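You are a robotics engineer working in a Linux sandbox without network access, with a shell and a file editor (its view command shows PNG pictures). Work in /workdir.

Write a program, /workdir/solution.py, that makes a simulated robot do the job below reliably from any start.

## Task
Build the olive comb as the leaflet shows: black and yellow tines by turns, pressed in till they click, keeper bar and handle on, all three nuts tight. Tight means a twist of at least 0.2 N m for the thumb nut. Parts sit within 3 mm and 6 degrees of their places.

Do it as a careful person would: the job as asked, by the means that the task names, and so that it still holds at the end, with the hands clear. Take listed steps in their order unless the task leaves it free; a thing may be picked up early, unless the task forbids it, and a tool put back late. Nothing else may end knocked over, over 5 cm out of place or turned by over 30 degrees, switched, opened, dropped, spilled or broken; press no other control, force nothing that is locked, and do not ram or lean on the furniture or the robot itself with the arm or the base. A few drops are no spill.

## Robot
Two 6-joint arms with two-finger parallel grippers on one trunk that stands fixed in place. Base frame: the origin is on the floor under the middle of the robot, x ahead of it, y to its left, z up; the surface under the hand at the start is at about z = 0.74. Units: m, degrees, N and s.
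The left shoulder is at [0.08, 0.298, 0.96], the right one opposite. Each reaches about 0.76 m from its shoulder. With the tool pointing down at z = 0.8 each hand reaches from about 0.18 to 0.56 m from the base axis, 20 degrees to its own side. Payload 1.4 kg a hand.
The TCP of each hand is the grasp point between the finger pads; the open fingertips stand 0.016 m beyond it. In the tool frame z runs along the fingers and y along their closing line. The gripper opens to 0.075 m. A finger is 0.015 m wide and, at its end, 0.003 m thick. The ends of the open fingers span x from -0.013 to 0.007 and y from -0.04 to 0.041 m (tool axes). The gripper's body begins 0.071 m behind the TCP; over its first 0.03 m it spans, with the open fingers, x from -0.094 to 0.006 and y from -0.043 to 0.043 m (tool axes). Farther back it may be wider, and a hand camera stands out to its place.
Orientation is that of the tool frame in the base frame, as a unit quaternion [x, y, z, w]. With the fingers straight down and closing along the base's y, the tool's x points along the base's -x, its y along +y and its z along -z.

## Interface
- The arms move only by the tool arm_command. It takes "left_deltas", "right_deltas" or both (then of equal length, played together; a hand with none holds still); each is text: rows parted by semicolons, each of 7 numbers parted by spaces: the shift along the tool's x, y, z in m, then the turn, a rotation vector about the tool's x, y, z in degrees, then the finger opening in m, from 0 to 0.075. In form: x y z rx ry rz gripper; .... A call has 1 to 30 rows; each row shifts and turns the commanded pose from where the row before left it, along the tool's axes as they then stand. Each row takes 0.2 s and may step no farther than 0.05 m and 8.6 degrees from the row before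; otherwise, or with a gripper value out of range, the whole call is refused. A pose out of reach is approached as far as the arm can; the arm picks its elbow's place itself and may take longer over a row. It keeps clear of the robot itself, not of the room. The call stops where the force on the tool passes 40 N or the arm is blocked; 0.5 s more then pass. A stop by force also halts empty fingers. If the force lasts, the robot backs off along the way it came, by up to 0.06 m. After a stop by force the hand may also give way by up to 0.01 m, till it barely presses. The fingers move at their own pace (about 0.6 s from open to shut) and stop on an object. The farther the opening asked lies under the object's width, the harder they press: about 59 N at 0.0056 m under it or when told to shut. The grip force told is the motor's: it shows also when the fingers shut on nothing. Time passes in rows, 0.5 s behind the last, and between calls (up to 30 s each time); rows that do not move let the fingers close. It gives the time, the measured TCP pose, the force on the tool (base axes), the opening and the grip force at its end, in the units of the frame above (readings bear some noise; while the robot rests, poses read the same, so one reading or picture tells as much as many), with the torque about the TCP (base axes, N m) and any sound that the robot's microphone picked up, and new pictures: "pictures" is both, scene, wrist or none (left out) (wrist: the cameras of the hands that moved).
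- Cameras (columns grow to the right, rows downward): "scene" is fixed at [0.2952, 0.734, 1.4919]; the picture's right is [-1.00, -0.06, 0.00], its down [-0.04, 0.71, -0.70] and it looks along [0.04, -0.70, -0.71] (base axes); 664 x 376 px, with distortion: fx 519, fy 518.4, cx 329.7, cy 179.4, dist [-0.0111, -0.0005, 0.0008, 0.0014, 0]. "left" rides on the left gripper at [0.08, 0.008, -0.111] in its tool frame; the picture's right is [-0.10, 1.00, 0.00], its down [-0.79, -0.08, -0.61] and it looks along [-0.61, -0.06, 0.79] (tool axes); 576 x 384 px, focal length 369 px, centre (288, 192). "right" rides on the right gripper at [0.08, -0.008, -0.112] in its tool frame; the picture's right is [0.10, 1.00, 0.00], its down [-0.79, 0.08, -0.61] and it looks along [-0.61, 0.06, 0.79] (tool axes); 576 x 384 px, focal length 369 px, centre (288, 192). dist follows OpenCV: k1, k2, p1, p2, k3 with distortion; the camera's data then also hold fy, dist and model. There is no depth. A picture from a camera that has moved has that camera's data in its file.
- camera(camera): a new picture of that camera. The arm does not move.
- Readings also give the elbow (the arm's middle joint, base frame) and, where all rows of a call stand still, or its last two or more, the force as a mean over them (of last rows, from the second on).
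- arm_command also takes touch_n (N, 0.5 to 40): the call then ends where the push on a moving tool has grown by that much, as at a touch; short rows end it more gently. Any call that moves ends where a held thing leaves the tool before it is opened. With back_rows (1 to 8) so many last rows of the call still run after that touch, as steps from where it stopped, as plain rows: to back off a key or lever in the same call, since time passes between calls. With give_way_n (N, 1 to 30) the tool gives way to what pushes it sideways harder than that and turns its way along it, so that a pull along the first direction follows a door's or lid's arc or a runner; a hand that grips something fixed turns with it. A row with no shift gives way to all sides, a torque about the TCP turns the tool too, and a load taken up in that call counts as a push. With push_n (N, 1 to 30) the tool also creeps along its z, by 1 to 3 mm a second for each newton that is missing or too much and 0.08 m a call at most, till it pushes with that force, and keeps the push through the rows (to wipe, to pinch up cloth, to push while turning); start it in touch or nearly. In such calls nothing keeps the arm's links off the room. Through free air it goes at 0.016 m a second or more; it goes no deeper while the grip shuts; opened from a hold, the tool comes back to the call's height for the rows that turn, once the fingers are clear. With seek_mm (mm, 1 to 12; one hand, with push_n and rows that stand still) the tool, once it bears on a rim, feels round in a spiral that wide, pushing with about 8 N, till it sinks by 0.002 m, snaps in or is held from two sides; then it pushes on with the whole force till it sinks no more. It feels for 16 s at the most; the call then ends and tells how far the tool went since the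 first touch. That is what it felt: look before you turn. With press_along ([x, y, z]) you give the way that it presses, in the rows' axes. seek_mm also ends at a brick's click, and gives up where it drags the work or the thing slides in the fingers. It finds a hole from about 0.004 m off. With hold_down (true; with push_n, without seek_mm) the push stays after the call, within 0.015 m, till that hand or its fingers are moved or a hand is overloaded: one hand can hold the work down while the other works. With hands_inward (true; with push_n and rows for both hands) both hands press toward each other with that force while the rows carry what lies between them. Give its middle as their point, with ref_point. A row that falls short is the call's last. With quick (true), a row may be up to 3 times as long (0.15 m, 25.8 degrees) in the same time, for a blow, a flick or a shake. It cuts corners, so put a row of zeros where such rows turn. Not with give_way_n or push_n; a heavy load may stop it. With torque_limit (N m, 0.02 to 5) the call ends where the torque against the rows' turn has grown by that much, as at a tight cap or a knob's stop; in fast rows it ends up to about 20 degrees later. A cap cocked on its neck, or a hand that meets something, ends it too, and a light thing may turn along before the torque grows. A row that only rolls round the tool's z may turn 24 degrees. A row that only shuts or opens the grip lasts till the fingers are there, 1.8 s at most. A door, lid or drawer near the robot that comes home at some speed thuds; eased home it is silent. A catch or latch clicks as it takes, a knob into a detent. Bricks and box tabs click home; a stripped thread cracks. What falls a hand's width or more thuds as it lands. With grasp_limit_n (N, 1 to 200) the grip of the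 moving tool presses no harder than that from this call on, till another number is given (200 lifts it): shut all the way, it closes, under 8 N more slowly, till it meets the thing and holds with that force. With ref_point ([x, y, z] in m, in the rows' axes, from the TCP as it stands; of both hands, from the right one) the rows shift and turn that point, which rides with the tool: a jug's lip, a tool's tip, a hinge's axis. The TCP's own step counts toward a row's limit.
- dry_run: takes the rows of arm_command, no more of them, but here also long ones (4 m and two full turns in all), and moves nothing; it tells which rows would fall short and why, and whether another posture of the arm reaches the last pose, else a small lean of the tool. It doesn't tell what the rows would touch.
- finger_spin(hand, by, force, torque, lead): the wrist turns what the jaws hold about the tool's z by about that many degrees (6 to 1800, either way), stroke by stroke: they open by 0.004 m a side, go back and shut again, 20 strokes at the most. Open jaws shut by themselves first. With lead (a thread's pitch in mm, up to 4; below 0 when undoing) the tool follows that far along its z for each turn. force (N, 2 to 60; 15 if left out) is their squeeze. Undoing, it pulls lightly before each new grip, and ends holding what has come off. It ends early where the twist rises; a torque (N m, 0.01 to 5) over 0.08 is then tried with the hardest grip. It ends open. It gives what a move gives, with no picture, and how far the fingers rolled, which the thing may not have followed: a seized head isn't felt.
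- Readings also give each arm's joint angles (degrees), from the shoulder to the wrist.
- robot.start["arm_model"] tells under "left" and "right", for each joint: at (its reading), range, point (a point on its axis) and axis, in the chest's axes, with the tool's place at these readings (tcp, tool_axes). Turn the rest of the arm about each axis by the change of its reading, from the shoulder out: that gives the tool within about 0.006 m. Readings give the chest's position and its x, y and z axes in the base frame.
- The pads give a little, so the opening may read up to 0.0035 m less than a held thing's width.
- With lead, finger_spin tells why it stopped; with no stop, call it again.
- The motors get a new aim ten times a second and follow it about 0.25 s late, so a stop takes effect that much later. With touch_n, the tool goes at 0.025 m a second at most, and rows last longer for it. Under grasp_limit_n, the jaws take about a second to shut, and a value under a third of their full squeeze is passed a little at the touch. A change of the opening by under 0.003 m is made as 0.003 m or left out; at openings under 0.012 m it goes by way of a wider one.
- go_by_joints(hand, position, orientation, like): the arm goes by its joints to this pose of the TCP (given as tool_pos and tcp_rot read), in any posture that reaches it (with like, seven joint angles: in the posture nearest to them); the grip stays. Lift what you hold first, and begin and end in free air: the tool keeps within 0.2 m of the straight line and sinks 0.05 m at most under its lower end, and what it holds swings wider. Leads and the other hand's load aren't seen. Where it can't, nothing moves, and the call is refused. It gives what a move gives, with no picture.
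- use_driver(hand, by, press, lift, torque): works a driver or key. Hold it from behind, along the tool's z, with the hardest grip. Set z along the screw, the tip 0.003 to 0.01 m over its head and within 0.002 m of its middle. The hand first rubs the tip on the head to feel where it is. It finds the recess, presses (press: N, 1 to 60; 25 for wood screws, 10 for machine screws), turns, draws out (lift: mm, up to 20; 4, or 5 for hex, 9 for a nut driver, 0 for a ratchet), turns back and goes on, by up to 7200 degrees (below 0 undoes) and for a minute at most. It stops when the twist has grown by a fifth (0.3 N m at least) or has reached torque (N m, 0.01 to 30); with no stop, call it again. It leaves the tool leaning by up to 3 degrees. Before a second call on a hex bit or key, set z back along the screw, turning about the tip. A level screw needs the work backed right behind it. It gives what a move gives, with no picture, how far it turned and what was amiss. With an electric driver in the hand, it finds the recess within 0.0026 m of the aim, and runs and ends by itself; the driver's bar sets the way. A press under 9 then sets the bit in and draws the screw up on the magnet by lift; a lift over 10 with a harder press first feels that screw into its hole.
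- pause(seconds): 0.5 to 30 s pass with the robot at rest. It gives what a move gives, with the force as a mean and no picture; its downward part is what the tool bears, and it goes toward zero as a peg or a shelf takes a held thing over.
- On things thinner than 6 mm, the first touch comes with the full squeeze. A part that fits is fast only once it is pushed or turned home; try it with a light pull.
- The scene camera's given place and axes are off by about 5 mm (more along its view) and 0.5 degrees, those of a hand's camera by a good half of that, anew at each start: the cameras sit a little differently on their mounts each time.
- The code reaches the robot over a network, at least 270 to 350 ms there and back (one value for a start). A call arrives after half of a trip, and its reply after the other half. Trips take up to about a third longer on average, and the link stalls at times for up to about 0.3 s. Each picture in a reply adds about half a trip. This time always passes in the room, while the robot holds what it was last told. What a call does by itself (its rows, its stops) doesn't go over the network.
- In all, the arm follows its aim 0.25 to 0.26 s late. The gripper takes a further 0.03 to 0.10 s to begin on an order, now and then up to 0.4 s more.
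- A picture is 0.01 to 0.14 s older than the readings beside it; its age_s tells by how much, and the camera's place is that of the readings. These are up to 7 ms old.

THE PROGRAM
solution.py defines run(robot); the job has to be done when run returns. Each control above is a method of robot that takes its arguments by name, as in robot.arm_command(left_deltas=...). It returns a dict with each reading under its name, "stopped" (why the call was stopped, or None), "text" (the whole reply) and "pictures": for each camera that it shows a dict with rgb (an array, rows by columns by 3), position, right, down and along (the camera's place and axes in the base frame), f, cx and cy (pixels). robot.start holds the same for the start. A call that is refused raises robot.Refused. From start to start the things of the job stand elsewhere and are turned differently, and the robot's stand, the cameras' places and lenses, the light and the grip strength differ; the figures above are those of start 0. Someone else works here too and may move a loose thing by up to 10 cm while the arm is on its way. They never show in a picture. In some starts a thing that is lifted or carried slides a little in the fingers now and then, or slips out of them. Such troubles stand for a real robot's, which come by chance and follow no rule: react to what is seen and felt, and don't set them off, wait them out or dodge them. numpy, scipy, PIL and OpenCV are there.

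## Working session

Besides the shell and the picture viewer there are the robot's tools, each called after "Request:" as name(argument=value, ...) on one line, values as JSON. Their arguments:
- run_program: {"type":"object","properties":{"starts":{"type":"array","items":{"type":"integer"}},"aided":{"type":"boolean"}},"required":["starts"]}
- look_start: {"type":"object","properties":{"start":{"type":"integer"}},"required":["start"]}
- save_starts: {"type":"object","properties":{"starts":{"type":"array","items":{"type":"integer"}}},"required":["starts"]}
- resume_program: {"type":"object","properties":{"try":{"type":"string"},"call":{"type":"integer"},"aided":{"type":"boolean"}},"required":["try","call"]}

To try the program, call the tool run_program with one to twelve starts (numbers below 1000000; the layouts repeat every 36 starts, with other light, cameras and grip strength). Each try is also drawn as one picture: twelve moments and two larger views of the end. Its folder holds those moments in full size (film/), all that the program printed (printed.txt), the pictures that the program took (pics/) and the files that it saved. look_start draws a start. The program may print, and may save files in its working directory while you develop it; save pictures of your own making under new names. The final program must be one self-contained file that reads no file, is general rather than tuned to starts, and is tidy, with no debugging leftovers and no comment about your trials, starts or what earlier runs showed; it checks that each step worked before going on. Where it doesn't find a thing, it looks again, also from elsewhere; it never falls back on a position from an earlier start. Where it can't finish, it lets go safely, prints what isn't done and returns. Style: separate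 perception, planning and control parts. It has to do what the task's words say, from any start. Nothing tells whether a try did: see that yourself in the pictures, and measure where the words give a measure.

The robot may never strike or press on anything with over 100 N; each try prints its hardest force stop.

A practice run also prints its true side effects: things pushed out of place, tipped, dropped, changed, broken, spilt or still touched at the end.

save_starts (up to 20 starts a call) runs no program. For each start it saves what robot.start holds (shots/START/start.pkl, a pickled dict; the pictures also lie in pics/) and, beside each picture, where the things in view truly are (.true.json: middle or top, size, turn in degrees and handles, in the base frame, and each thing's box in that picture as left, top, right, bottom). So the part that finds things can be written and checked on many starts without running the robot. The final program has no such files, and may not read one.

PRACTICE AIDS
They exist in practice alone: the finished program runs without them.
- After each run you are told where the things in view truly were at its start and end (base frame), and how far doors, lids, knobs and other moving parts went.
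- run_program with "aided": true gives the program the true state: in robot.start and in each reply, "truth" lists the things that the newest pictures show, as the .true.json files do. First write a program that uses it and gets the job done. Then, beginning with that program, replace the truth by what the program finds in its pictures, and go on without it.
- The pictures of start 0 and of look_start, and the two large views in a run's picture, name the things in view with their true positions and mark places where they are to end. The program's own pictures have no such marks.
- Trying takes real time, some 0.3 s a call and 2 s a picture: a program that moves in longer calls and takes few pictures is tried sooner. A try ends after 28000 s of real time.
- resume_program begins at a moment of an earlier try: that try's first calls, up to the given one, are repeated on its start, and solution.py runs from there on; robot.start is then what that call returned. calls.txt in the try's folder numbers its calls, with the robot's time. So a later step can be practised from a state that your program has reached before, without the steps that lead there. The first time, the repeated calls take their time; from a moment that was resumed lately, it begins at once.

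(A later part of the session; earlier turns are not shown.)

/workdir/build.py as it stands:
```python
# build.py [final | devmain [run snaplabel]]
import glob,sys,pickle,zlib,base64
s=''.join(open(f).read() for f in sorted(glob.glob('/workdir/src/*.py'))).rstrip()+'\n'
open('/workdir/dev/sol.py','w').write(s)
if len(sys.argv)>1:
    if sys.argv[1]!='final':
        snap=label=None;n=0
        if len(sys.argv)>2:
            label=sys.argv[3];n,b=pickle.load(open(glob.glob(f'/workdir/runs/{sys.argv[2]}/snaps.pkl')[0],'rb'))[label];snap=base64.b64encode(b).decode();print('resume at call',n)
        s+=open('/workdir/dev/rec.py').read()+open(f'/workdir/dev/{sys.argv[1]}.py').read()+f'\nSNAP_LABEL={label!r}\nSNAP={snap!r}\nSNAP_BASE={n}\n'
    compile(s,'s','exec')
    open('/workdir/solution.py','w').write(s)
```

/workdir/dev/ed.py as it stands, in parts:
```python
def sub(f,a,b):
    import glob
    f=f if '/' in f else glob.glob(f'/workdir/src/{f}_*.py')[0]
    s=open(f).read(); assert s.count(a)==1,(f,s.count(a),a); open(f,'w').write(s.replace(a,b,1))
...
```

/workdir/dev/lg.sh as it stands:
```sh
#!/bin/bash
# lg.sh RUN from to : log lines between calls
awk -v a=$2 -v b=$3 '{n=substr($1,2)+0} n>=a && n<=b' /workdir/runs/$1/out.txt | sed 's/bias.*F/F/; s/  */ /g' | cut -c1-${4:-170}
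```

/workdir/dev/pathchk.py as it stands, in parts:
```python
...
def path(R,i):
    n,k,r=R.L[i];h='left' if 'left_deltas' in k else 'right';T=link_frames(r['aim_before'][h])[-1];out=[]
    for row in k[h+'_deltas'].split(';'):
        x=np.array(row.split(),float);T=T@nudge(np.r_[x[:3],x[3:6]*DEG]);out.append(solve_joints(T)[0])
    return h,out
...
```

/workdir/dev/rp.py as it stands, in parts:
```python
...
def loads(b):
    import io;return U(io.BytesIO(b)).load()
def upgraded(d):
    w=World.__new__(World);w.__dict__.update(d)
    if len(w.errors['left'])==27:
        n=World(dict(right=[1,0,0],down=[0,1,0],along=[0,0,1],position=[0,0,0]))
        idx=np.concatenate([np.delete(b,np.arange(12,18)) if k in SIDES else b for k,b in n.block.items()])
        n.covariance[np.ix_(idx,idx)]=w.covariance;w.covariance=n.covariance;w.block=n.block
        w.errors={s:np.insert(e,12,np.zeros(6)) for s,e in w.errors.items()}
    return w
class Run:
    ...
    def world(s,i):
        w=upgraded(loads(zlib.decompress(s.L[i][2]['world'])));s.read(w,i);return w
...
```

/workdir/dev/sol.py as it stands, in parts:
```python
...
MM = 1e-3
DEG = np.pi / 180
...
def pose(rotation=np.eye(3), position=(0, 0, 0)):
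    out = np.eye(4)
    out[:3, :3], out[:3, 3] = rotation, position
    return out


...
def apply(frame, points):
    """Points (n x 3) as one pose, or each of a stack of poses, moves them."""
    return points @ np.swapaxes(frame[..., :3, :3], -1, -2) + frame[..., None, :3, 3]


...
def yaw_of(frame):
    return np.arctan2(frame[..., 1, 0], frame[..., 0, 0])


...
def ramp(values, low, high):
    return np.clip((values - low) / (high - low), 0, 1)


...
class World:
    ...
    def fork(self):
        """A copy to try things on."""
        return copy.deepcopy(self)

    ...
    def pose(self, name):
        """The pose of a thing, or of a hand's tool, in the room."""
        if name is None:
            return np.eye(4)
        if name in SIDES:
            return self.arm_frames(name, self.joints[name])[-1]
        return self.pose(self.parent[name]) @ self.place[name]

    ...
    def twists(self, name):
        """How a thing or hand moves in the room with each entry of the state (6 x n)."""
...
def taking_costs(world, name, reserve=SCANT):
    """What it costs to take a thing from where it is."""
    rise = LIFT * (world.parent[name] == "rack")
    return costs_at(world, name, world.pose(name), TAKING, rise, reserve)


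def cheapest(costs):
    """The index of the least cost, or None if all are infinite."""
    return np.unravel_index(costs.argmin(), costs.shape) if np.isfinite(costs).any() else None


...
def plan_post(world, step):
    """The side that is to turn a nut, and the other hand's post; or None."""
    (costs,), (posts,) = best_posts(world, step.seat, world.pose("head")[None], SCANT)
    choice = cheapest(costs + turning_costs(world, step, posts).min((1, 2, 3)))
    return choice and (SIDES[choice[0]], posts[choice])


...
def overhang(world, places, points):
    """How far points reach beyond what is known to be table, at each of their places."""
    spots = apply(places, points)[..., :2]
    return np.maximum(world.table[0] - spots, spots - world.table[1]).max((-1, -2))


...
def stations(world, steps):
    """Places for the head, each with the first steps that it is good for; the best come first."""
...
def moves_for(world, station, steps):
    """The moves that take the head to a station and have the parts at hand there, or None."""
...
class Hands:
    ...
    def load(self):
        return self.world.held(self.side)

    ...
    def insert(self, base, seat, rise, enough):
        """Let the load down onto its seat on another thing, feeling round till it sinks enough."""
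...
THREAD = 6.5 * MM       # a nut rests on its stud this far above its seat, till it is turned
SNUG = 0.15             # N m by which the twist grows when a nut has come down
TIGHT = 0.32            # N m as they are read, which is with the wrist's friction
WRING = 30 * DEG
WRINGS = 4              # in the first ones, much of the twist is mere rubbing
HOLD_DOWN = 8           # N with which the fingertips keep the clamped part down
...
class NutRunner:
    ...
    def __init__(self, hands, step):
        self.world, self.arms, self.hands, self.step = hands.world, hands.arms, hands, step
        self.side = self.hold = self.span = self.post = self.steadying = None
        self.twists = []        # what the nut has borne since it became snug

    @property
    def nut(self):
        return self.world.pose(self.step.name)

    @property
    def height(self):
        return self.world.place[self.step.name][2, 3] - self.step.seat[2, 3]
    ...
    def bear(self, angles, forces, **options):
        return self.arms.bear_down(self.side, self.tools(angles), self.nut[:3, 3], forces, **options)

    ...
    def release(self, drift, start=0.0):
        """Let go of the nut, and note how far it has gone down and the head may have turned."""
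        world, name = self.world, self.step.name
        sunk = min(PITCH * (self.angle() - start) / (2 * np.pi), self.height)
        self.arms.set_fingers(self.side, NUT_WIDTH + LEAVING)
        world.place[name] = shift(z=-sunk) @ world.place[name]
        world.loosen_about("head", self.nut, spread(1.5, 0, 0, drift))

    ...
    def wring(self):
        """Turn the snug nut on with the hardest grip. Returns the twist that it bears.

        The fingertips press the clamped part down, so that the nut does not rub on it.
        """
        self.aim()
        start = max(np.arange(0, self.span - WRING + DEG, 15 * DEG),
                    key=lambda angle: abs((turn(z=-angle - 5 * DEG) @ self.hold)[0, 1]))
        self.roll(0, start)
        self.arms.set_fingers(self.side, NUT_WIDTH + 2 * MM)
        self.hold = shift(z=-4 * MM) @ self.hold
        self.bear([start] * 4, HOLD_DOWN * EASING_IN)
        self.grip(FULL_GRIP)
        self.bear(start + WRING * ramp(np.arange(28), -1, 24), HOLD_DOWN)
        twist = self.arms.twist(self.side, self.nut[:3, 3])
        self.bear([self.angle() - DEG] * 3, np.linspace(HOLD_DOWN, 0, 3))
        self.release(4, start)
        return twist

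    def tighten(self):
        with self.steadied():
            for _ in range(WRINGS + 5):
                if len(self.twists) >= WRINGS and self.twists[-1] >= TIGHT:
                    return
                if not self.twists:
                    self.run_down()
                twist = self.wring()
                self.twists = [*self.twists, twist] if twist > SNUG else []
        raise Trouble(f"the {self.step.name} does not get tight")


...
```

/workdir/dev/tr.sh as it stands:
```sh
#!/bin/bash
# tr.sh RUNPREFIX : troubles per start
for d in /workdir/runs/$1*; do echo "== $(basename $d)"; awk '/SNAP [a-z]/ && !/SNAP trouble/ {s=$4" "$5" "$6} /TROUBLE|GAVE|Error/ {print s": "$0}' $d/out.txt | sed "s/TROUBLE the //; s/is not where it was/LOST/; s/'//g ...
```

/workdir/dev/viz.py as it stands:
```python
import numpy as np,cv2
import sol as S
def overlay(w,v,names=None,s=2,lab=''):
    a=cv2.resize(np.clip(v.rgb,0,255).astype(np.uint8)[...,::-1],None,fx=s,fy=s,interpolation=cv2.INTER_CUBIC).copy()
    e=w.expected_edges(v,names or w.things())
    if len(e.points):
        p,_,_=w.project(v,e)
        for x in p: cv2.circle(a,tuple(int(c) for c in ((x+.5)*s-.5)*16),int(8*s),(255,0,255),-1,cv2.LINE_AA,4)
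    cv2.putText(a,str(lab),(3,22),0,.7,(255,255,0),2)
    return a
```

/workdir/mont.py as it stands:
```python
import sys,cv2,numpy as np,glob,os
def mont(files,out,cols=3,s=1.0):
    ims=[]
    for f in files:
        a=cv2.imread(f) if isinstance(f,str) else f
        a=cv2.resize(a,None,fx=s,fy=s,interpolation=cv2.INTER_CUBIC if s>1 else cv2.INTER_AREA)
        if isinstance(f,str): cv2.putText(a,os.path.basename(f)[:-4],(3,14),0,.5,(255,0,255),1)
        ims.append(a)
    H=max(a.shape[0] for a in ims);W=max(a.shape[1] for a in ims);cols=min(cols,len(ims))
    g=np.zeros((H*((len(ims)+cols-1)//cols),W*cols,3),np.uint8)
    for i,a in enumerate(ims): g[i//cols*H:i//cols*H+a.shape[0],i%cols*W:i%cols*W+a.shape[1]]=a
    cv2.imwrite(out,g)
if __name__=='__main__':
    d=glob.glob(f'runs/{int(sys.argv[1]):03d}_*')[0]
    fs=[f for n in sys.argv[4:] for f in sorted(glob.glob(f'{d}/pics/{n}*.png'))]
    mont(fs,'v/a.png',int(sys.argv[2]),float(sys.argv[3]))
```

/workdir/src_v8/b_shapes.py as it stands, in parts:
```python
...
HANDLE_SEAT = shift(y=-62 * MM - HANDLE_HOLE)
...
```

```bash
cd /workdir && cat dev/ed.py && python - <<'E'
import sys; sys.path.insert(0,'dev')
from ed import *
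sub('g','''        self.bear(start + WRING * ramp(np.arange(28), -1, 24), HOLD_DOWN)
        twist = self.arms.twist(self.side, self.nut[:3, 3])
        self.bear([self.angle() - DEG] * 3, np.linspace(HOLD_DOWN, 0, 3))
        self.release(4, start)
        return twist
''','''        twists = []
        for angle in np.linspace(start, start + WRING, 7)[1:]:
            self.bear([angle] * 2, HOLD_DOWN)
            twists.append(self.arms.twist(self.side, self.nut[:3, 3]))
        self.bear([self.angle() - DEG] * 3, np.linspace(HOLD_DOWN, 0, 3))
        self.release(4, start)
        return sorted(twists)[-2]
''')
sub('g','''SNUG = 0.15             # N m by which the twist grows when a nut has come down
TIGHT = 0.32            # N m as they are read, which is with the wrist's friction
''','''SNUG = 0.15             # N m by which the twist grows when a nut has come down
LOOSE, TIGHT = 0.19, 0.35       # N m as they are read, which is with the wrist's friction
''')
sub('g','self.twists[-1] >= TIGHT','max(self.twists[-2:]) >= TIGHT')
sub('g','if twist > SNUG else []','if twist > LOOSE else []')
E
python build.py; sh dev/tr.sh 042
```

```text
def sub(f,a,b):
    import glob
    f=f if '/' in f else glob.glob(f'/workdir/src/{f}_*.py')[0]
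    s=open(f).read(); assert s.count(a)==1,(f,s.count(a),a); open(f,'w').write(s.replace(a,b,1))
def cut(f,a,z,b):
    "replace from a up to (not including) z"
    import glob
    f=f if '/' in f else glob.glob(f'/workdir/src/{f}_*.py')[0]
    s=open(f).read(); assert s.count(a)==1,(f,s.count(a),a); i=s.index(a); j=s.index(z,i+len(a)) if z else len(s); open(f,'w').write(s[:i]+b+s[j:])
== 042_start380
nut 2+ : [760 1838] head LOST [tighten, wring, _aim2, aim]
nut 2+ : [783 1911] head LOST [tighten, wring, _aim2, aim, reach_for, make_sure, glance]
handle  : [872 2163] handle does not sit on its seat []
handle  : [879 2195] handle does not sit on its seat []
== 042_start381
bar  : [321 730] bar LOST [fit, take, reach_for, glance]
nut 1 : [897 2100] head LOST [tighten, run_down, stroke, grip]
== 042_start382
nut 2 : [879 2192] head LOST [tighten, wring, _aim2, aim]
nut 2 : [903 2270] head LOST [tighten, wring, _aim2, aim, reach_for, make_sure, glance]
== 042_start385
== 042_start386
yellow tine 5: [84 223] nut 2 LOST [arrange, move, take, reach_for, make_sure, glance]
nut 3 : [1031 2484] head LOST [tighten, wring, _aim2, aim]
== 042_start387
nut 2 : [1000 2476] head LOST [tighten, wring, _aim2, aim]
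nut 2 : [1023 2545] head LOST [tighten, run_down, _aim2, aim]
nut 2 : [1053 2632] head LOST [tighten, wring, _aim2, aim, reach_for, make_sure, glance]
== 042_start388
nut 2 : [902 2210] head LOST [tighten, wring, _aim2, aim]
nut 2 : [924 2276] head LOST [tighten, wring, _aim2, aim]
nut 2 : [946 2349] head LOST [tighten, wring, _aim2, aim]
== 042_start389
nut 2 : [949 2330] head LOST [tighten, wring, _aim2, aim, reach_for, make_sure, glance]
nut 2 : [989 2446] head LOST [tighten, wring, _aim2, aim]
nut 2 : [1012 2516] head LOST [tighten, wring, _aim2, aim]
== 042_start390
yellow tine 5: [43 133] handle LOST [arrange, move, take, reach_for, make_sure]
handle  : [763 1892] handle LOST [fit, insert, travel, follow, play, mind_load]
nut 2 : [984 2446] head LOST [tighten, wring, _aim2, aim, reach_for, make_sure, glance]
nut 2 : [1009 2521] head LOST [tighten, wring, _aim2, aim, reach_for, make_sure, glance]
== 042_start391
black tine 1: [323 781] rack LOST [fit, take, reach_for]
nut 3 : [1111 2643] head LOST [tighten, wring, _aim2, aim, reach_for, make_sure, glance]
== 042_start393
nut 2 : [543 1269] nut 2 LOST [fit, take, reach_for, glance]
nut 3 : [983 2333] head LOST [tighten, wring, _aim2, aim]
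== 042_start395
nut 3 : [1068 2526] nut 3 does not get tight [tighten]
nut 3 : [1071 2541] nut 3 cannot be brought to its place [arrange, plan_arrangement, plan_arrangement]
nut 3 : [1071 2541] nut 3 cannot be brought to its place [arrange, plan_arrangement, plan_arrangement]
nut 3 : [1071 2541] nut 3 cannot be brought to its place [arrange, plan_arrangement, plan_arrangement]
nut 3 : [1071 2541] nut 3 cannot be brought to its place [arrange, plan_arrangement, plan_arrangement]
nut 3 : [1071 2541] nut 3 cannot be brought to its place [arrange, plan_arrangement, plan_arrangement]
nut 3 : [1071 2541] nut 3 cannot be brought to its place [arrange, plan_arrangement, plan_arrangement]
nut 3 : [1071 2541] nut 3 cannot be brought to its place [arrange, plan_arrangement, plan_arrangement]
nut 3 : [1071 2541] nut 3 cannot be brought to its place [arrange, plan_arrangement, plan_arrangement]
nut 3 : [1071 2541] nut 3 cannot be brought to its place [arrange, plan_arrangement, plan_arrangement]
nut 3 : [1071 2541] nut 3 cannot be brought to its place [arrange, plan_arrangement, plan_arrangement]
nut 3 : [1071 2541] nut 3 cannot be brought to its place [arrange, plan_arrangement, plan_arrangement]
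nut 3 : [1071 2541] GAVE UP the nut 3 cannot be brought to its place
```

```bash
cd /workdir && export OMP_NUM_THREADS=1 && cat dev/rp.py; sh dev/lg.sh 042_start395 1040 1072 170 | tail -30; sh dev/lg.sh 042_start380 850 890 170
```

```text
import pickle,glob,zlib,sys,os,numpy as np,cv2,json
sys.path.insert(0,'/workdir');sys.path.insert(0,'/workdir/dev')
from mont import mont
from sol import *
import sol as S
from viz import overlay
np.set_printoptions(precision=2,suppress=True,linewidth=200)
class U(pickle.Unpickler):
    def find_class(s,m,n): return getattr(S,n) if m in('solution','__main__','solx') else super().find_class(m,n)
def loads(b):
    import io;return U(io.BytesIO(b)).load()
def upgraded(d):
    w=World.__new__(World);w.__dict__.update(d)
    if len(w.errors['left'])==27:
        n=World(dict(right=[1,0,0],down=[0,1,0],along=[0,0,1],position=[0,0,0]))
        idx=np.concatenate([np.delete(b,np.arange(12,18)) if k in SIDES else b for k,b in n.block.items()])
        n.covariance[np.ix_(idx,idx)]=w.covariance;w.covariance=n.covariance;w.block=n.block
        w.errors={s:np.insert(e,12,np.zeros(6)) for s,e in w.errors.items()}
    return w
class Run:
    def __init__(s,run):
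        s.d=sorted(glob.glob(f'/workdir/runs/{run}*'))[0] if not os.path.isdir(f'/workdir/runs/{run}') else f'/workdir/runs/{run}';s.L=pickle.load(open(s.d+'/log.pkl','rb'))
        s.P=[i for i,(n,k,r) in enumerate(s.L) if r.get('pictures')]
    def pic(s,i,c=None):
        r=s.L[i][2];c=c or list(r['pictures'])[0];p=dict(r['pictures'][c])
        if p['rgb'] is None: p['rgb']=cv2.imread(sorted(glob.glob(f'{s.d}/pics/*_{c}.png'),key=lambda f:int(os.path.basename(f).split('_')[0]))[-sum(1 for k in s.P if k>=i and c in s.L[k][2]['pictures'])])[...,::-1]
        return c,p
    def bgr(s,i,c=None):
        a=np.ascontiguousarray(s.pic(i,c)[1]['rgb'][...,::-1]).copy();cv2.putText(a,str(i),(3,22),0,.7,(255,255,0),2);return a
    def world(s,i):
        w=upgraded(loads(zlib.decompress(s.L[i][2]['world'])));s.read(w,i);return w
    def read(s,w,i):
        a=Arms.__new__(Arms);a.world=w
        while 'left_tool_pos' not in s.L[i][2]: i-=1
        a.take_readings(s.L[i][2])
    def view(s,i,w=None,c=None):
        w=w or s.world(i);c,p=s.pic(i,c);v=View(c,p)
        if c in SIDES: v.hide_fingers(w.mount[c],w.gap[c])
        v.classify(w.eye(c));return w,v
def show(ims,cols=2,s=1): mont(ims,'/workdir/v/a.png',cols,s)
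if __name__=='__main__':
    R=Run(sys.argv[1]);print(R.P);show([R.bgr(int(i)) for i in sys.argv[4:]],int(sys.argv[2]),float(sys.argv[3]))
def snap(run,label):
    n,b=pickle.load(open(f'/workdir/runs/{run}/snaps.pkl','rb'))[label];w,a,j=loads(zlib.decompress(b))[:3];return upgraded(w),a,j
[1071 2541] stretch [ 0. -0. 0. 0. -0. 0.] [ 0.07 0.09 0.12 0.05 -0.01 0.01]
[1071 2541] TROUBLE the nut 3 cannot be brought to its place ['arrange', 'plan_arrangement', 'plan_arrangement']
[1071 2541] SNAP trouble1071
[1071 2541] stretch [ 0. -0. 0. 0. -0. 0.] [ 0.07 0.09 0.12 0.05 -0.01 0.01]
[1071 2541] TROUBLE the nut 3 cannot be brought to its place ['arrange', 'plan_arrangement', 'plan_arrangement']
[1071 2541] SNAP trouble1071
[1071 2541] stretch [ 0. -0. 0. 0. -0. 0.] [ 0.07 0.09 0.12 0.05 -0.01 0.01]
[1071 2541] TROUBLE the nut 3 cannot be brought to its place ['arrange', 'plan_arrangement', 'plan_arrangement']
[1071 2541] SNAP trouble1071
[1071 2541] stretch [ 0. -0. 0. 0. -0. 0.] [ 0.07 0.09 0.12 0.05 -0.01 0.01]
[1071 2541] TROUBLE the nut 3 cannot be brought to its place ['arrange', 'plan_arrangement', 'plan_arrangement']
[1071 2541] SNAP trouble1071
[1071 2541] stretch [ 0. -0. 0. 0. -0. 0.] [ 0.07 0.09 0.12 0.05 -0.01 0.01]
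[1071 2541] TROUBLE the nut 3 cannot be brought to its place ['arrange', 'plan_arrangement', 'plan_arrangement']
[1071 2541] SNAP trouble1071
[1071 2541] stretch [ 0. -0. 0. 0. -0. 0.] [ 0.07 0.09 0.12 0.05 -0.01 0.01]
[1071 2541] TROUBLE the nut 3 cannot be brought to its place ['arrange', 'plan_arrangement', 'plan_arrangement']
[1071 2541] SNAP trouble1071
[1071 2541] stretch [ 0. -0. 0. 0. -0. 0.] [ 0.07 0.09 0.12 0.05 -0.01 0.01]
[1071 2541] TROUBLE the nut 3 cannot be brought to its place ['arrange', 'plan_arrangement', 'plan_arrangement']
[1071 2541] SNAP trouble1071
[1071 2541] stretch [ 0. -0. 0. 0. -0. 0.] [ 0.07 0.09 0.12 0.05 -0.01 0.01]
[1071 2541] TROUBLE the nut 3 cannot be brought to its place ['arrange', 'plan_arrangement', 'plan_arrangement']
[1071 2541] SNAP trouble1071
[1071 2541] stretch [ 0. -0. 0. 0. -0. 0.] [ 0.07 0.09 0.12 0.05 -0.01 0.01]
[1071 2541] TROUBLE the nut 3 cannot be brought to its place ['arrange', 'plan_arrangement', 'plan_arrangement']
[1071 2541] SNAP trouble1071
[1071 2541] stretch [ 0. -0. 0. 0. -0. 0.] [ 0.07 0.09 0.12 0.05 -0.01 0.01]
[1071 2541] GAVE UP the nut 3 cannot be brought to its place
[1071 2541] real time 5435.87 cpu 284.07 pictures 167
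[850 2098] travel r [ 431. -401. 931.] lean 12 miss [ 0.8 -0.1 -0.5] F [9.9, -2.3, 1.9] gap 36.0
[851 2098] track right head True 369/399 [ 0.7 -0. 0. ] [ 0. -0. 0.1] arm [-0.1 0.2 -1. ]
[851 2098] HEIGHT nut 2 -0.32 36/36 [([0.483, -0.41, 0.789], -13.0, 0)]
[851 2098] < sits True
[851 2098] SNAP handle
[851 2098] stretch [-0. -0. -0. 0. -0. 0.] [ 0.16 -0.01 -0.05 -0.07 0. -0. ]
[851 2098] PLAN (2 ()) cpu 12.70
[851 2098] > take handle (1 2 0)
[852 2117] travel r [449. -21. 829.] lean 10 miss [ 0. -0.7 1.9] F [-0.2, -0.8, 1.5] gap 36.0
[853 2117] track right handle True 135/135 [ 0. -0.1 0. ] [-0. 0. 0.1] arm [ 0.1 -0. -0. ]
[854 2120] travel r [461. -19. 793.] lean 10 miss [-0.7 1.7 0.2] F [-0.7, -0.3, 0.7] gap 42.2
[855 2120] track right handle True 157/157 [ 0.1 -0. 0. ] [-0. 0. 0.] arm [0. 0.2 0. ]
[856 2125] travel r [461. -19. 760.] lean 10 miss [-0.6 -0.6 -1.2] F [0.0, 0.4, 1.6] gap 42.2
[857 2125] track right handle True 196/197 [-0. 0.1 -0. ] [-0. -0. 0.] arm [-0.2 0.2 0.2]
[858 2127] > insert head (0.000 -0.130 0) 0.0245 0.0055
[859 2134] travel r [ 340. -298. 843.] lean 10 miss [ 0.5 -0.6 -2.7] F [2.4, -0.3, -0.4] gap 25.7
[860 2134] track right handle True 117/141 136/142 [-0.3 2.1 -1.5] [ 0.5 0. -0.1] arm [0. 0. 0.]
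[860 2134] track right head True 365/401 [-0.1 -0.5 -0. ] [-0. 0. -0.] arm [ 0.8 -0.1 0.2]
[861 2139] travel r [ 347. -297. 790.] lean 10 miss [ 0.3 -0.9 0.2] F [-0.6, -0.4, -0.6] gap 25.7
[862 2139] track right handle True 142/142 [ 0. -0.1 0.1] [-0.1 0. 0. ] arm [0. 0. 0.]
[862 2139] track right head True 276/305 [-0.2 0. -0. ] [0. 0. 0.] arm [-0.1 -0.4 0.3]
[863 2142] glide r [ 347. -297. 790.] lean 10 miss [-0.6 -0.4 -0.3] F [-1.0, 0.0, -0.7] gap 25.7
[864 2144] glide r [ 347. -297. 775.] lean 10 miss [0.5 0.3 1.2] F [0.5, -0.5, -0.5] gap 25.7
[865 2146] glide r [ 347. -297. 759.] lean 10 miss [ 0.8 0.5 -0. ] F [1.6, 0.2, 0.2] gap 25.7
[865 2146] > let_go head (0.000 -0.130 0)
[866 2147] > sits right handle
[867 2151] travel r [ 306. -302. 899.] lean 0 miss [-1.3 2. 1.2] F [-0.4, 0.1, -0.1] gap 35.7
[868 2151] track right head True 436/513 437/511 [ 0.1 -0.6 -0. ] [-0. -0. -0.2] arm [0.1 0. 0.2]
[868 2151] HEIGHT handle 4.39 103/120 [([0.327, -0.297, 0.754], -78.0, 6)]
[869 2156] travel r [ 315. -319. 899.] lean 0 miss [ 0.1 -1.7 0.6] F [1.5, 0.4, 0.4] gap 35.7
[870 2156] track right head True 529/628 529/628 [ 0.1 -0.1 -0. ] [-0. -0. 0.1] arm [ 0.2 0.3 -0. ]
[870 2156] HEIGHT handle 7.67 81/85 [([0.327, -0.297, 0.754], -78.0, 6)]
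[871 2163] travel r [ 312. -284. 899.] lean 0 miss [ 0.6 1.3 -0.6] F [-0.3, -0.5, -0.5] gap 35.7
[872 2163] track right head True 461/587 461/588 [ 0. 0.1 -0. ] [-0. 0. -0.] arm [-0.1 -0.1 0. ]
[872 2163] HEIGHT handle 5.78 95/106 [([0.327, -0.297, 0.754], -78.0, 6)]
[872 2163] < sits False
[872 2163] TROUBLE the handle does not sit on its seat []
[872 2163] SNAP trouble872
[872 2163] stretch [-0. -0. -0. 0. -0. 0.] [ 0.04 -0. -0. -0.01 0. -0. ]
[873 2169] travel r [ 200. -500. 1000.] lean 0 miss [-0.7 2. 0.6] F [-1.4, 2.4, -2.3] gap 35.7
[873 2169] PLAN (2 ()) cpu 12.28
[873 2169] > sits right handle
[874 2185] travel r [ 305. -302. 899.] lean 0 miss [ 0.4 -0.2 -1.1] F [-3.8, 0.1, -0.9] gap 35.7
[875 2185] track right head True 445/520 [-0.3 -0.1 -0. ] [-0. 0. 0.] arm [ 0.5 -0.8 0.6]
[875 2185] HEIGHT handle 4.36 107/121 [([0.327, -0.297, 0.754], -78.0, 6)]
[876 2189] travel r [ 315. -319. 899.] lean 0 miss [-0.6 -0.4 0.6] F [0.9, 0.4, -0.5] gap 35.7
[877 2189] track right head True 536/628 [0.1 0.1 0. ] [-0. -0. 0.] arm [-0.1 0.4 -0.1]
[877 2189] HEIGHT handle 7.67 80/85 [([0.327, -0.297, 0.754], -78.0, 6)]
[878 2195] travel r [ 312. -283. 899.] lean 0 miss [-1.8 0.2 -1.5] F [-0.4, 0.6, 0.7] gap 35.7
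[879 2195] track right head True 468/574 462/573 [ 0. -0. -0.] [ 0. 0. -0.] arm [-0.2 0.1 0.2]
[879 2195] HEIGHT handle 5.62 89/102 [([0.327, -0.297, 0.754], -78.0, 6)]
[879 2195] < sits False
[879 2195] TROUBLE the handle does not sit on its seat []
[879 2195] SNAP trouble879
[879 2195] stretch [-0. -0. -0. 0. -0. 0.] [ 0.03 -0. -0. -0.01 0. -0. ]
[880 2201] travel r [ 200. -500. 1000.] lean 0 miss [ 2.1 -0.8 0.5] F [0.1, 0.9, -0.9] gap 35.7
[880 2201] PLAN (2 ((head (0.462 -0.413 -69)))) cpu 13.69
[880 2201] > move head (0.462 -0.413 -69)
[880 2201] > review right [ 0.46 -0.41 0.74]
[881 2218] travel r [ 425. -406. 936.] lean 0 miss [-1.3 -1.9 1.4] F [-10.8, 2.5, -3.0] gap 35.7
[882 2218] track right nut 1 True 12/16 13/15 [-0.2 0.1 0. ] [0. 0. 0.] arm [ 0.2 -0.1 0.1]
[882 2218] > take head (1 4 0)
[883 2224] travel r [ 345. -297. 820.] lean 30 miss [ 1.3 -1. 0.1] F [0.6, -0.6, 1.7] gap 35.7
[884 2224] track right head True 728/870 733/871 [ 0.1 -0. 0. ] [-0. -0. -0.] arm [ 0. 0. -0.3]
[885 2228] travel r [ 379. -290. 793.] lean 30 miss [ 1.1 1.6 -0.1] F [0.6, -0.6, 2.1] gap 47.7
[886 2228] track right head True 729/925 745/934 [ 0. 0. -0.] [-0. -0. -0.] arm [-0.2 0.1 0.1]
[887 2234] travel r [ 379. -290. 759.] lean 30 miss [-0.3 -0. -0.7] F [-3.2, -1.4, 2.5] gap 47.7
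[888 2235] > set_down (0.462 -0.413 -69)
[889 2239] travel r [ 388. -440. 763.] lean 30 miss [-6.5 -0.3 -2. ] F [0.2, 0.4, 1.2] gap 31.6
[890 2241] glide r [ 388. -440. 757.] lean 30 miss [ 1. -1.2 1.5] F [-2.3, 0.4, 1.5] gap 31.6
[890 2241] > let_go None (0.462 -0.413 -69)
```

```bash
cd /workdir && export OMP_NUM_THREADS=1 && python dev/rp.py 042_start380 2 1 862 868 870 872 >/dev/null; sh dev/lg.sh 042_start380 890 905 170 | grep -v travel; cat > dev/t_395.py <<'E'
import sys; sys.path.insert(0,'dev')
from rp import *
import sol
class St(S.Step):
    pass
n,b=pickle.load(open('/workdir/runs/042_start395/snaps.pkl','rb'))['trouble1071']
w,a,j=loads(zlib.decompress(b))[:3]; w=upgraded(w)
steps=j['steps']; print([s.name for s in steps], w.pose('head'), yaw_of(w.pose('head'))/DEG, w.table, w.pose('rack')[:3,3],w.pose('leaflet')[:3,3])
print({k:v for k,v in w.parent.items() if 'tine' not in k})
print('post',plan_post(w,steps[0]))
print('take',cheapest(taking_costs(w,'head')))
for st,sv in stations(w,steps):
    print(st[:3,3],yaw_of(st)/DEG,len(sv),moves_for(w.fork(),st,sv) is not None)
E
python dev/t_395.py
```

```text
[890 2241] glide r [ 388. -440. 757.] lean 30 miss [ 1. -1.2 1.5] F [-2.3, 0.4, 1.5] gap 31.6
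[890 2241] > let_go None (0.462 -0.413 -69)
[891 2242] > find_again head right
[893 2247] recognise right head True 613/677 613/677 512/651 [1.4 0.2 0. ] [ 0. -0. -0.1] arm [ 0. 0. -0.1]
[893 2247] > sits right handle
[895 2255] track right head True 570/656 [ 0.1 -0.5 0. ] [-0. 0. -0.] arm [0.4 0.2 0.1]
[895 2255] HEIGHT handle -1.19 85/91 [([0.338, -0.456, 0.753], -69.0, 0)]
[895 2255] < sits True
[895 2255] SNAP nut 1
[895 2255] stretch [-0. -0. -0. 0. -0. 0.] [ 0. 0. 0. -0. 0. -0.]
[895 2255] > take nut 1 (1 1 5)
[897 2263] track right nut 1 True 47/48 [ 0.1 -0.1 -0. ] [-0. -0. -0.] arm [-0.3 0.5 -0.2]
[899 2265] track right nut 1 True 58/58 [ 0. 0. -0.] [ 0. -0. 0.] arm [-0. 0. 0.]
[901 2270] > insert head (0.000 -0.062 90) 0.0125 0.0100
[904 2281] track right nut 1 True 46/46 [-0.2 -0. -0.1] [-0. -0. 0.] arm [0. 0. 0.]
[904 2281] track right head True 498/601 507/601 [ 0.1 0.2 -0. ] [ 0. 0. -0.] arm [-0.4 0.1 0.1]
['nut 3'] [[-0.31  0.95 -0.    0.46]
 [-0.95 -0.31  0.    0.08]
 [ 0.    0.    1.    0.74]
 [ 0.    0.    0.    1.  ]] -108.09317296666198 (array([ 0.28, -0.37]), array([0.88, 0.56])) [0.34 0.34 0.74] [0.78 0.16 0.74]
{'scene': None, 'head': None, 'bar': 'head', 'handle': 'head', 'rack': None, 'nut 1': 'head', 'nut 2': 'head', 'nut 3': 'head', 'leaflet': None}
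post ('left', array([[-0.22, -0.95,  0.22,  0.41],
       [-0.66,  0.31,  0.68, -0.07],
       [-0.72, -0.  , -0.69,  0.8 ],
       [ 0.  ,  0.  ,  0.  ,  1.  ]]))
take (np.int64(1), np.int64(8), np.int64(0))
[0.4  0.07 0.74] -130.0 1 True
[0.4  0.05 0.74] -130.0 1 True
[0.4  0.03 0.74] -130.0 1 True
[ 0.44 -0.07  0.74] -130.0 1 True
[ 0.52 -0.07  0.74] -100.0 1 True
```

View /workdir/v/a.png

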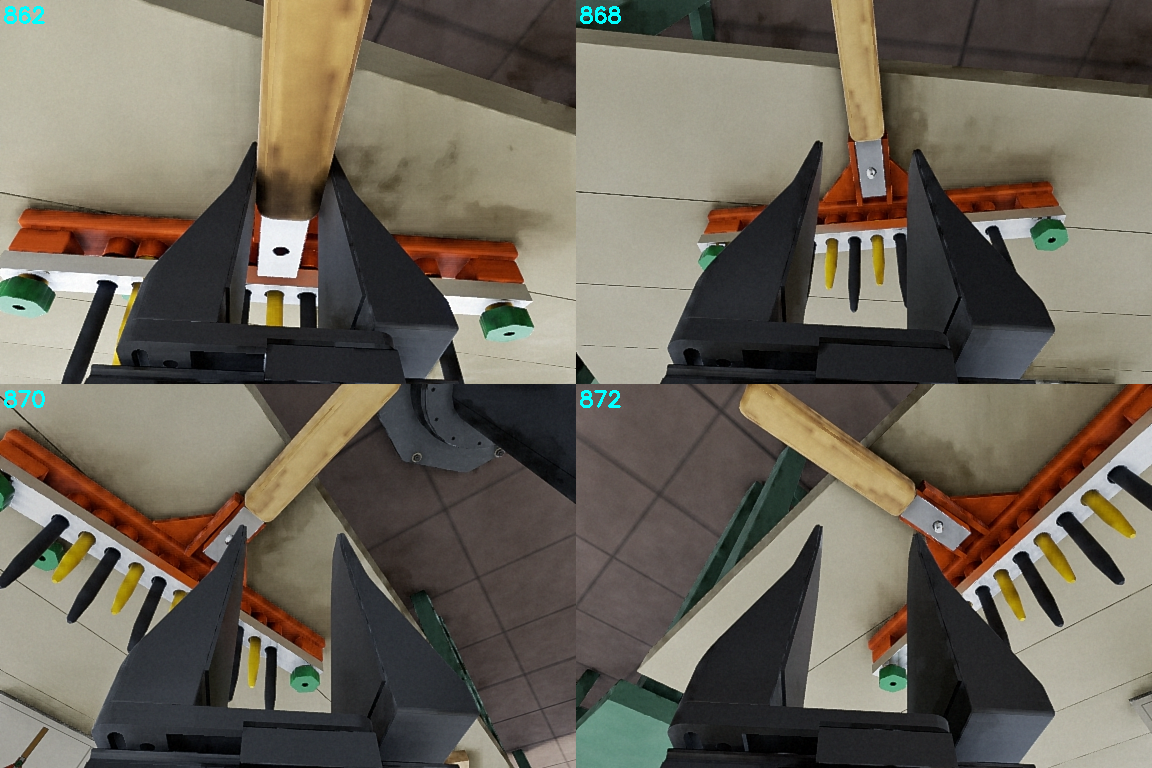

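```bash
cd /workdir && export OMP_NUM_THREADS=1 && cat > dev/t_ov.py <<'E'
import sys; sys.path.insert(0,'dev')
from rp import *
import re
for d in sorted(glob.glob('/workdir/runs/04[2-5]*'))+sorted(glob.glob('/workdir/runs/03[5-9]*')):
    try: sn=pickle.load(open(d+'/snaps.pkl','rb'))
    except Exception as e: continue
    ls=[l for l in open(d+'/out.txt') if 'HEIGHT handle' in l]
    if not ls: continue
    R=Run(os.path.basename(d))
    for l in ls[:1]:
        i=int(l[1:].split()[0]); w=R.world(i)
        o=overhang(w,w.pose('head')[None],apply(HANDLE_SEAT,np.array([[0,0,0.]])))[0]
        print(os.path.basename(d),'middle overhang %.0f'%(o/MM),w.table[0].round(3),l.split('HEIGHT')[1].strip())
E
python dev/t_ov.py; grep -n "HANDLE" src/b_shapes.py; grep -n "def find_table" -A40 src/c_perception.py; cat dev/t_plan.py
```

```text
042_start380 middle overhang 13 [ 0.34 -0.57] handle 4.39 103/120 [([0.327, -0.297, 0.754], -78.0, 6)]
042_start381 middle overhang -1 [ 0.32 -0.51] handle -0.66 72/91 [([0.312, -0.166, 0.753], -65.0, 0)]
042_start382 middle overhang 15 [ 0.32 -0.55] handle -0.10 64/84 [([0.311, -0.045, 0.753], -76.0, 0)]
042_start385 middle overhang -37 [ 0.23 -0.51] handle -0.30 99/109 [([0.275, -0.439, 0.753], -49.0, 0)]
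042_start386 middle overhang -8 [ 0.33 -0.5 ] handle 0.99 65/78 [([0.332, -0.1, 0.753], -77.0, 0)]
042_start387 middle overhang -125 [ 0.19 -0.4 ] handle -0.36 73/78 [([0.32, 0.091, 0.753], -102.0, 0)]
042_start388 middle overhang -0 [ 0.3  -0.52] handle 0.93 90/107 [([0.303, -0.002, 0.753], -91.0, 0)]
042_start389 middle overhang -26 [ 0.29 -0.37] handle -0.52 99/103 [([0.316, 0.103, 0.753], -102.0, 0)]
042_start390 middle overhang -54 [ 0.35 -0.62] handle -0.19 104/110 [([0.403, -0.461, 0.753], -41.0, 0)]
042_start391 middle overhang 8 [ 0.35 -0.49] handle 0.58 65/74 [([0.34, -0.324, 0.753], -57.0, 0)]
042_start393 middle overhang 18 [ 0.32 -0.44] handle 1.11 94/108 [([0.304, 0.09, 0.753], -100.0, 0)]
042_start395 middle overhang -46 [ 0.28 -0.37] handle 1.18 90/105 [([0.328, 0.097, 0.753], -103.0, 0)]
043_start380 middle overhang -28 [ 0.34 -0.57] handle 0.76 99/109 [([0.365, 0.074, 0.753], -119.0, 0)]
043_start385 middle overhang -78 [ 0.23 -0.51] handle -0.09 76/89 [([0.449, 0.371, 0.753], -119.0, 0)]
043_start387 middle overhang -135 [ 0.2 -0.4] handle -0.30 92/96 [([0.332, 0.259, 0.753], -152.0, 0)]
043_start395 middle overhang -70 [ 0.28 -0.37] handle -0.79 76/78 [([0.351, 0.148, 0.753], -90.0, 0)]
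044_start382 middle overhang -35 [ 0.32 -0.54] handle 0.13 87/90 [([0.357, -0.451, 0.753], -70.0, 0)]
044_start385 middle overhang -79 [ 0.23 -0.52] handle -0.31 76/87 [([0.444, 0.369, 0.753], -119.0, 0)]
044_start390 middle overhang -39 [ 0.35 -0.62] handle -0.57 80/87 [([0.388, 0.117, 0.753], -140.0, 0)]
044_start391 middle overhang -133 [ 0.35 -0.49] handle -0.43 63/69 [([0.571, -0.355, 0.753], 70.0, 0)]
045_start380 middle overhang 6 [ 0.34 -0.57] handle 2.33 102/109 [([0.333, 0.103, 0.753], -124.0, 2)]
045_start382 middle overhang 11 [ 0.32 -0.54] handle -0.25 103/116 [([0.314, 0.053, 0.753], -125.0, 0)]
045_start385 middle overhang -44 [ 0.23 -0.52] handle 0.64 100/114 [([0.28, 0.021, 0.753], -116.0, 0)]
045_start386 middle overhang 6 [ 0.33 -0.5 ] handle -0.95 109/113 [([0.314, 0.057, 0.753], -125.0, 0)]
045_start387 middle overhang -142 [ 0.19 -0.4 ] handle -0.11 90/92 [([0.336, 0.16, 0.753], -116.0, 0)]
045_start390 middle overhang 17 [ 0.35 -0.62] handle 0.87 69/76 [([0.332, -0.128, 0.753], -88.0, 1)]
045_start393 middle overhang -181 [ 0.32 -0.44] handle 0.72 73/80 [([0.507, 0.159, 0.753], 107.0, 0)]
045_start395 middle overhang -63 [ 0.28 -0.37] handle -0.39 83/84 [([0.342, 0.137, 0.753], -103.0, 0)]
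038_start360 middle overhang -29 [ 0.24 -0.48] handle 0.47 99/108 [([0.272, 0.076, 0.753], -99.0, 0)]
038_start363 middle overhang 7 [ 0.28 -0.51] handle 2.77 99/108 [([0.276, -0.113, 0.753], -71.0, 2)]
038_start364 middle overhang 15 [ 0.32 -0.59] handle 1.18 75/87 [([0.306, -0.06, 0.753], -59.0, 0)]
038_start366 middle overhang 8 [ 0.38 -0.56] handle 0.17 102/106 [([0.373, 0.016, 0.753], -102.0, 0)]
038_start367 middle overhang 16 [ 0.31 -0.48] handle 1.05 99/106 [([0.307, -0.083, 0.753], -87.0, 0)]
038_start370 middle overhang 15 [ 0.38 -0.47] handle 9.52 65/84 [([0.362, -0.076, 0.753], -92.0, 0)]
038_start371 middle overhang -117 [ 0.18 -0.58] handle 3.29 80/86 [([0.304, -0.063, 0.753], -81.0, 0)]
038_start372 middle overhang 11 [ 0.35 -0.56] handle 1.37 84/88 [([0.332, -0.138, 0.753], -102.0, 1)]
038_start376 middle overhang -21 [ 0.27 -0.67] handle 0.16 69/78 [([0.288, -0.061, 0.753], -73.0, 0)]
038_start379 middle overhang -72 [ 0.24 -0.5 ] handle 0.19 97/103 [([0.317, 0.082, 0.753], -117.0, 0)]
16:HANDLE_HOLE = 68 * MM           # from the handle's middle, along its y
17:HANDLE_SEAT = shift(y=-62 * MM - HANDLE_HOLE)
34:HANDLE_STUD = Stud(0, -62 * MM, 31.5 * MM, 19 * MM, 90 * DEG)
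187:    for stud in (*BAR_STUDS, HANDLE_STUD):
236:             Loop(circle(0, HANDLE_HOLE / MM, 19.1, 3.75), DARK)]
663:def find_table(world, views):
664-    """Note how far the table reaches for sure: under all things, and beside them if it shows."""
665-    under = np.vstack([apply(world.pose(name), SHAPES[name].corners) for name in world.things()])
666-    world.table = (under[:, :2].min(0), under[:, :2].max(0))
667-    for corner, outward in zip(world.table, (-1, 1)):
668-        strip = np.array(grid(world.table[0][0] + np.arange(0.02, 0.25, 0.01),
669-                              corner[1] + outward * np.arange(0.1, 0.15, 0.01), [TABLE_Z]))
670-        bare = np.concatenate([view.shows_table(strip) for view in views])
671-        if len(bare) > 30 and bare.mean() > 0.75:
672-            corner[1] += outward * 0.11
import sys,pickle,time,os;sys.path.insert(0,'/workdir');sys.path.insert(0,'/workdir/dev');os.chdir('/workdir')
from sol import *
import sol as S,tab
from mont import mont
np.set_printoptions(precision=2,suppress=True,linewidth=200)
LEAF=pickle.load(open('dev/leaf.pkl','rb'))
def tp(t):
    T=on_table(*t['centre'][:2],t['yaw']*DEG)
    return T@shift(y=.035) if t['name']=='comb head' else T
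def mk(i):
    d=pickle.load(open(f'shots/{i}/start.pkl','rb'));w=World(d['pictures']['scene']);T=tab.truth(i)
    for h in SIDES: w.read_arm(h,solve_joints(inverse(ARM_BASE[h])@parking(h))[0],.075)
    g=lambda n:[tp(t) for t in T if t['name']==n]
    w.put('head',g('comb head')[0]);w.put('bar',g('keeper bar')[0]);w.put('handle',g('comb handle')[0]);w.put('leaflet',LEAF[i])
    L=g('long tine');w.put('rack',on_table(*np.mean([t[:2,3] for t in L],0),yaw_of(L[0]))@shift(y=-.024))
    for c in (BLACK,YELLOW):
        for n,s in zip([n for n in TINES if TINES[n]==c],RACK_SLOTS[c]): w.put(n,s,parent='rack')
    N=g('thumb nut');rng=np.random.default_rng(i)
    v=View('scene',d['pictures']['scene']);v.classify(w.eye('scene'));w.put('nut 1',np.eye(4))
    N+=[c for c in candidates(w,[v],'nut 1',WORK_AREA) if all(length(c[:2,3]-n[:2,3])>.03 for n in N)]
    for n,p in zip(NUTS,N): w.put(n,p)
    if os.environ.get('ERR'):
        r=np.random.default_rng(i+int(os.environ['ERR']))
        for h in SIDES: w.errors[h][[0,1,9,10,11]]=r.normal(size=5)*[.008,.008,3*DEG,2*DEG,2*DEG]
    for n in NUTS[len(N):]:
        while True:
            p=shift(*rng.uniform(-.08,.02,1),*rng.uniform(-.12,.1,1))@N[0]
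            if gaps(w,w.things(),p,footprint(n))>.03: w.put(n,p);break
    P=obstacles(w)[:-1,:2];w.table=(P.min(0)-[0,.11],P.max(0)+[0,.11])
    return w
def draw(ws,lab):
    a=np.full((300,400,3),255,np.uint8);px=lambda p:np.c_[200-(p[:,1]+.05)*330,300-(p[:,0]-.02)*330].astype(np.int32)
    cv2.rectangle(a,*map(tuple,px(np.array(ws[0].table))),(200,200,200),1)
    for k,w in enumerate(ws):
        for n in w.things():
            col={'head':(0,100,255),'bar':(120,120,120),'handle':(30,80,140),'rack':(100,200,220),'leaflet':(255,200,200)}.get(n,(0,160,0) if n in NUTS else (0,0,0))
            for s in SHAPES[n].solids:
                h=cv2.convexHull(px(apply(w.pose(n),s.corners)))
                cv2.fillConvexPoly(a,h,col) if k==1 else cv2.polylines(a,[h],True,col if k==0 else (255,0,255) if n=='head' else col)
    for h in SIDES: cv2.circle(a,tuple(px(ARM_BASE[h][None,:3,3])[0]),4,(0,0,0),-1)
    cv2.putText(a,str(lab),(3,22),0,.7,(0,0,255),2);return a
if __name__=='__main__':
  ims=[]
  for i in eval(sys.argv[1]):
    w=mk(i);t0=time.time();steps=leaflet_steps(w);ws=[w.fork()];s=f'{i:2d}'
    try:
      served=0
      for k,st in enumerate(steps):
        if served<=0:
            for n in w.loose_parts():
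              for res in (AMPLE,SCANT,SCANT):
                if not can_take(w,n,res):
                    P=plan_slide(w,n,res)
                    if P: w.put(n,P[3]@w.pose(n));s+=f' [SLIDE {n} {res} {P[2]} {P[3][:2,3]}]'
                    elif res==SCANT and (m:=plan_clearing(w,n)): w.put(*m);s+=f' [CLEAR {m[0]}]'
            moves,served=plan_arrangement(w,steps[k:]);s+=f' <{served}>'
            for n,p in moves:
                g=plan_grip(w,n,p);sp=w.joints_for(SIDES[g[0]],w.pose(n)@GRIPS[n].tools[g[1],g[2]])[1];s+=' !%d'%(sp/MM) if sp<.026 else '';w.put(n,p);s+=' [H%s%d %.2f,%.2f,%d]'%('LR'[g[0]],g[1],p[0,3],p[1,3],yaw_of(p)/DEG) if n=='head' else ' [%s]'%n[0]
            ws.append(w.fork())
        g=plan_grip(w,st.name,w.pose('head')@st.seat,st.rise)
        sp=min(w.joints_for(SIDES[g[0]],w.pose(st.name)@GRIPS[st.name].tools[g[1],g[2]])[1],1)
        c=costs_at(w,st.name,w.pose('head')@st.seat,LEAVING,st.rise)[g[0],g[1]];sp2=w.joints_for(SIDES[g[0]],w.pose('head')@st.seat@GRIPS[st.name].tools[g[1],c.argmin()])[1]
        if min(sp,sp2)<.026: s+=' !%s:%d/%d'%(st.name[0],sp/MM,sp2/MM)
        lean=lambda T:round(np.arccos(-T[2,2])/DEG)
        if k>11 and k!=15: s+=' %s%s%d'%(st.name[0],'LR'[g[0]],lean(GRIPS[st.name].tools[g[1],0]))
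        if st.name in NUTS:
            h,po=plan_post(w,st);T,sp=plan_stroke(w,st,h,po);N=w.pose('head')@st.seat;s+='{%d}'%(wrist_room(w,{h:np.array([N@turn(z=-a)@T for a in np.linspace(0,sp,9)]),OTHER[h]:po}).min()/MM);s+='/%s%d%s%s'%(h[0],lean(T),'' if sp>2 else ':%d'%round(sp/DEG),'' if po is None else '+%d'%lean(po))
        w.put(st.name,st.seat,parent='head');served-=1
    except Trouble as e: s+=' FAIL '+str(e)
    print(s,'%.0fs'%(time.time()-t0),flush=True);ims.append(draw(ws,i))
  mont(ims,sys.argv[2] if len(sys.argv)>2 else 'v/a.png',5,.9)
```

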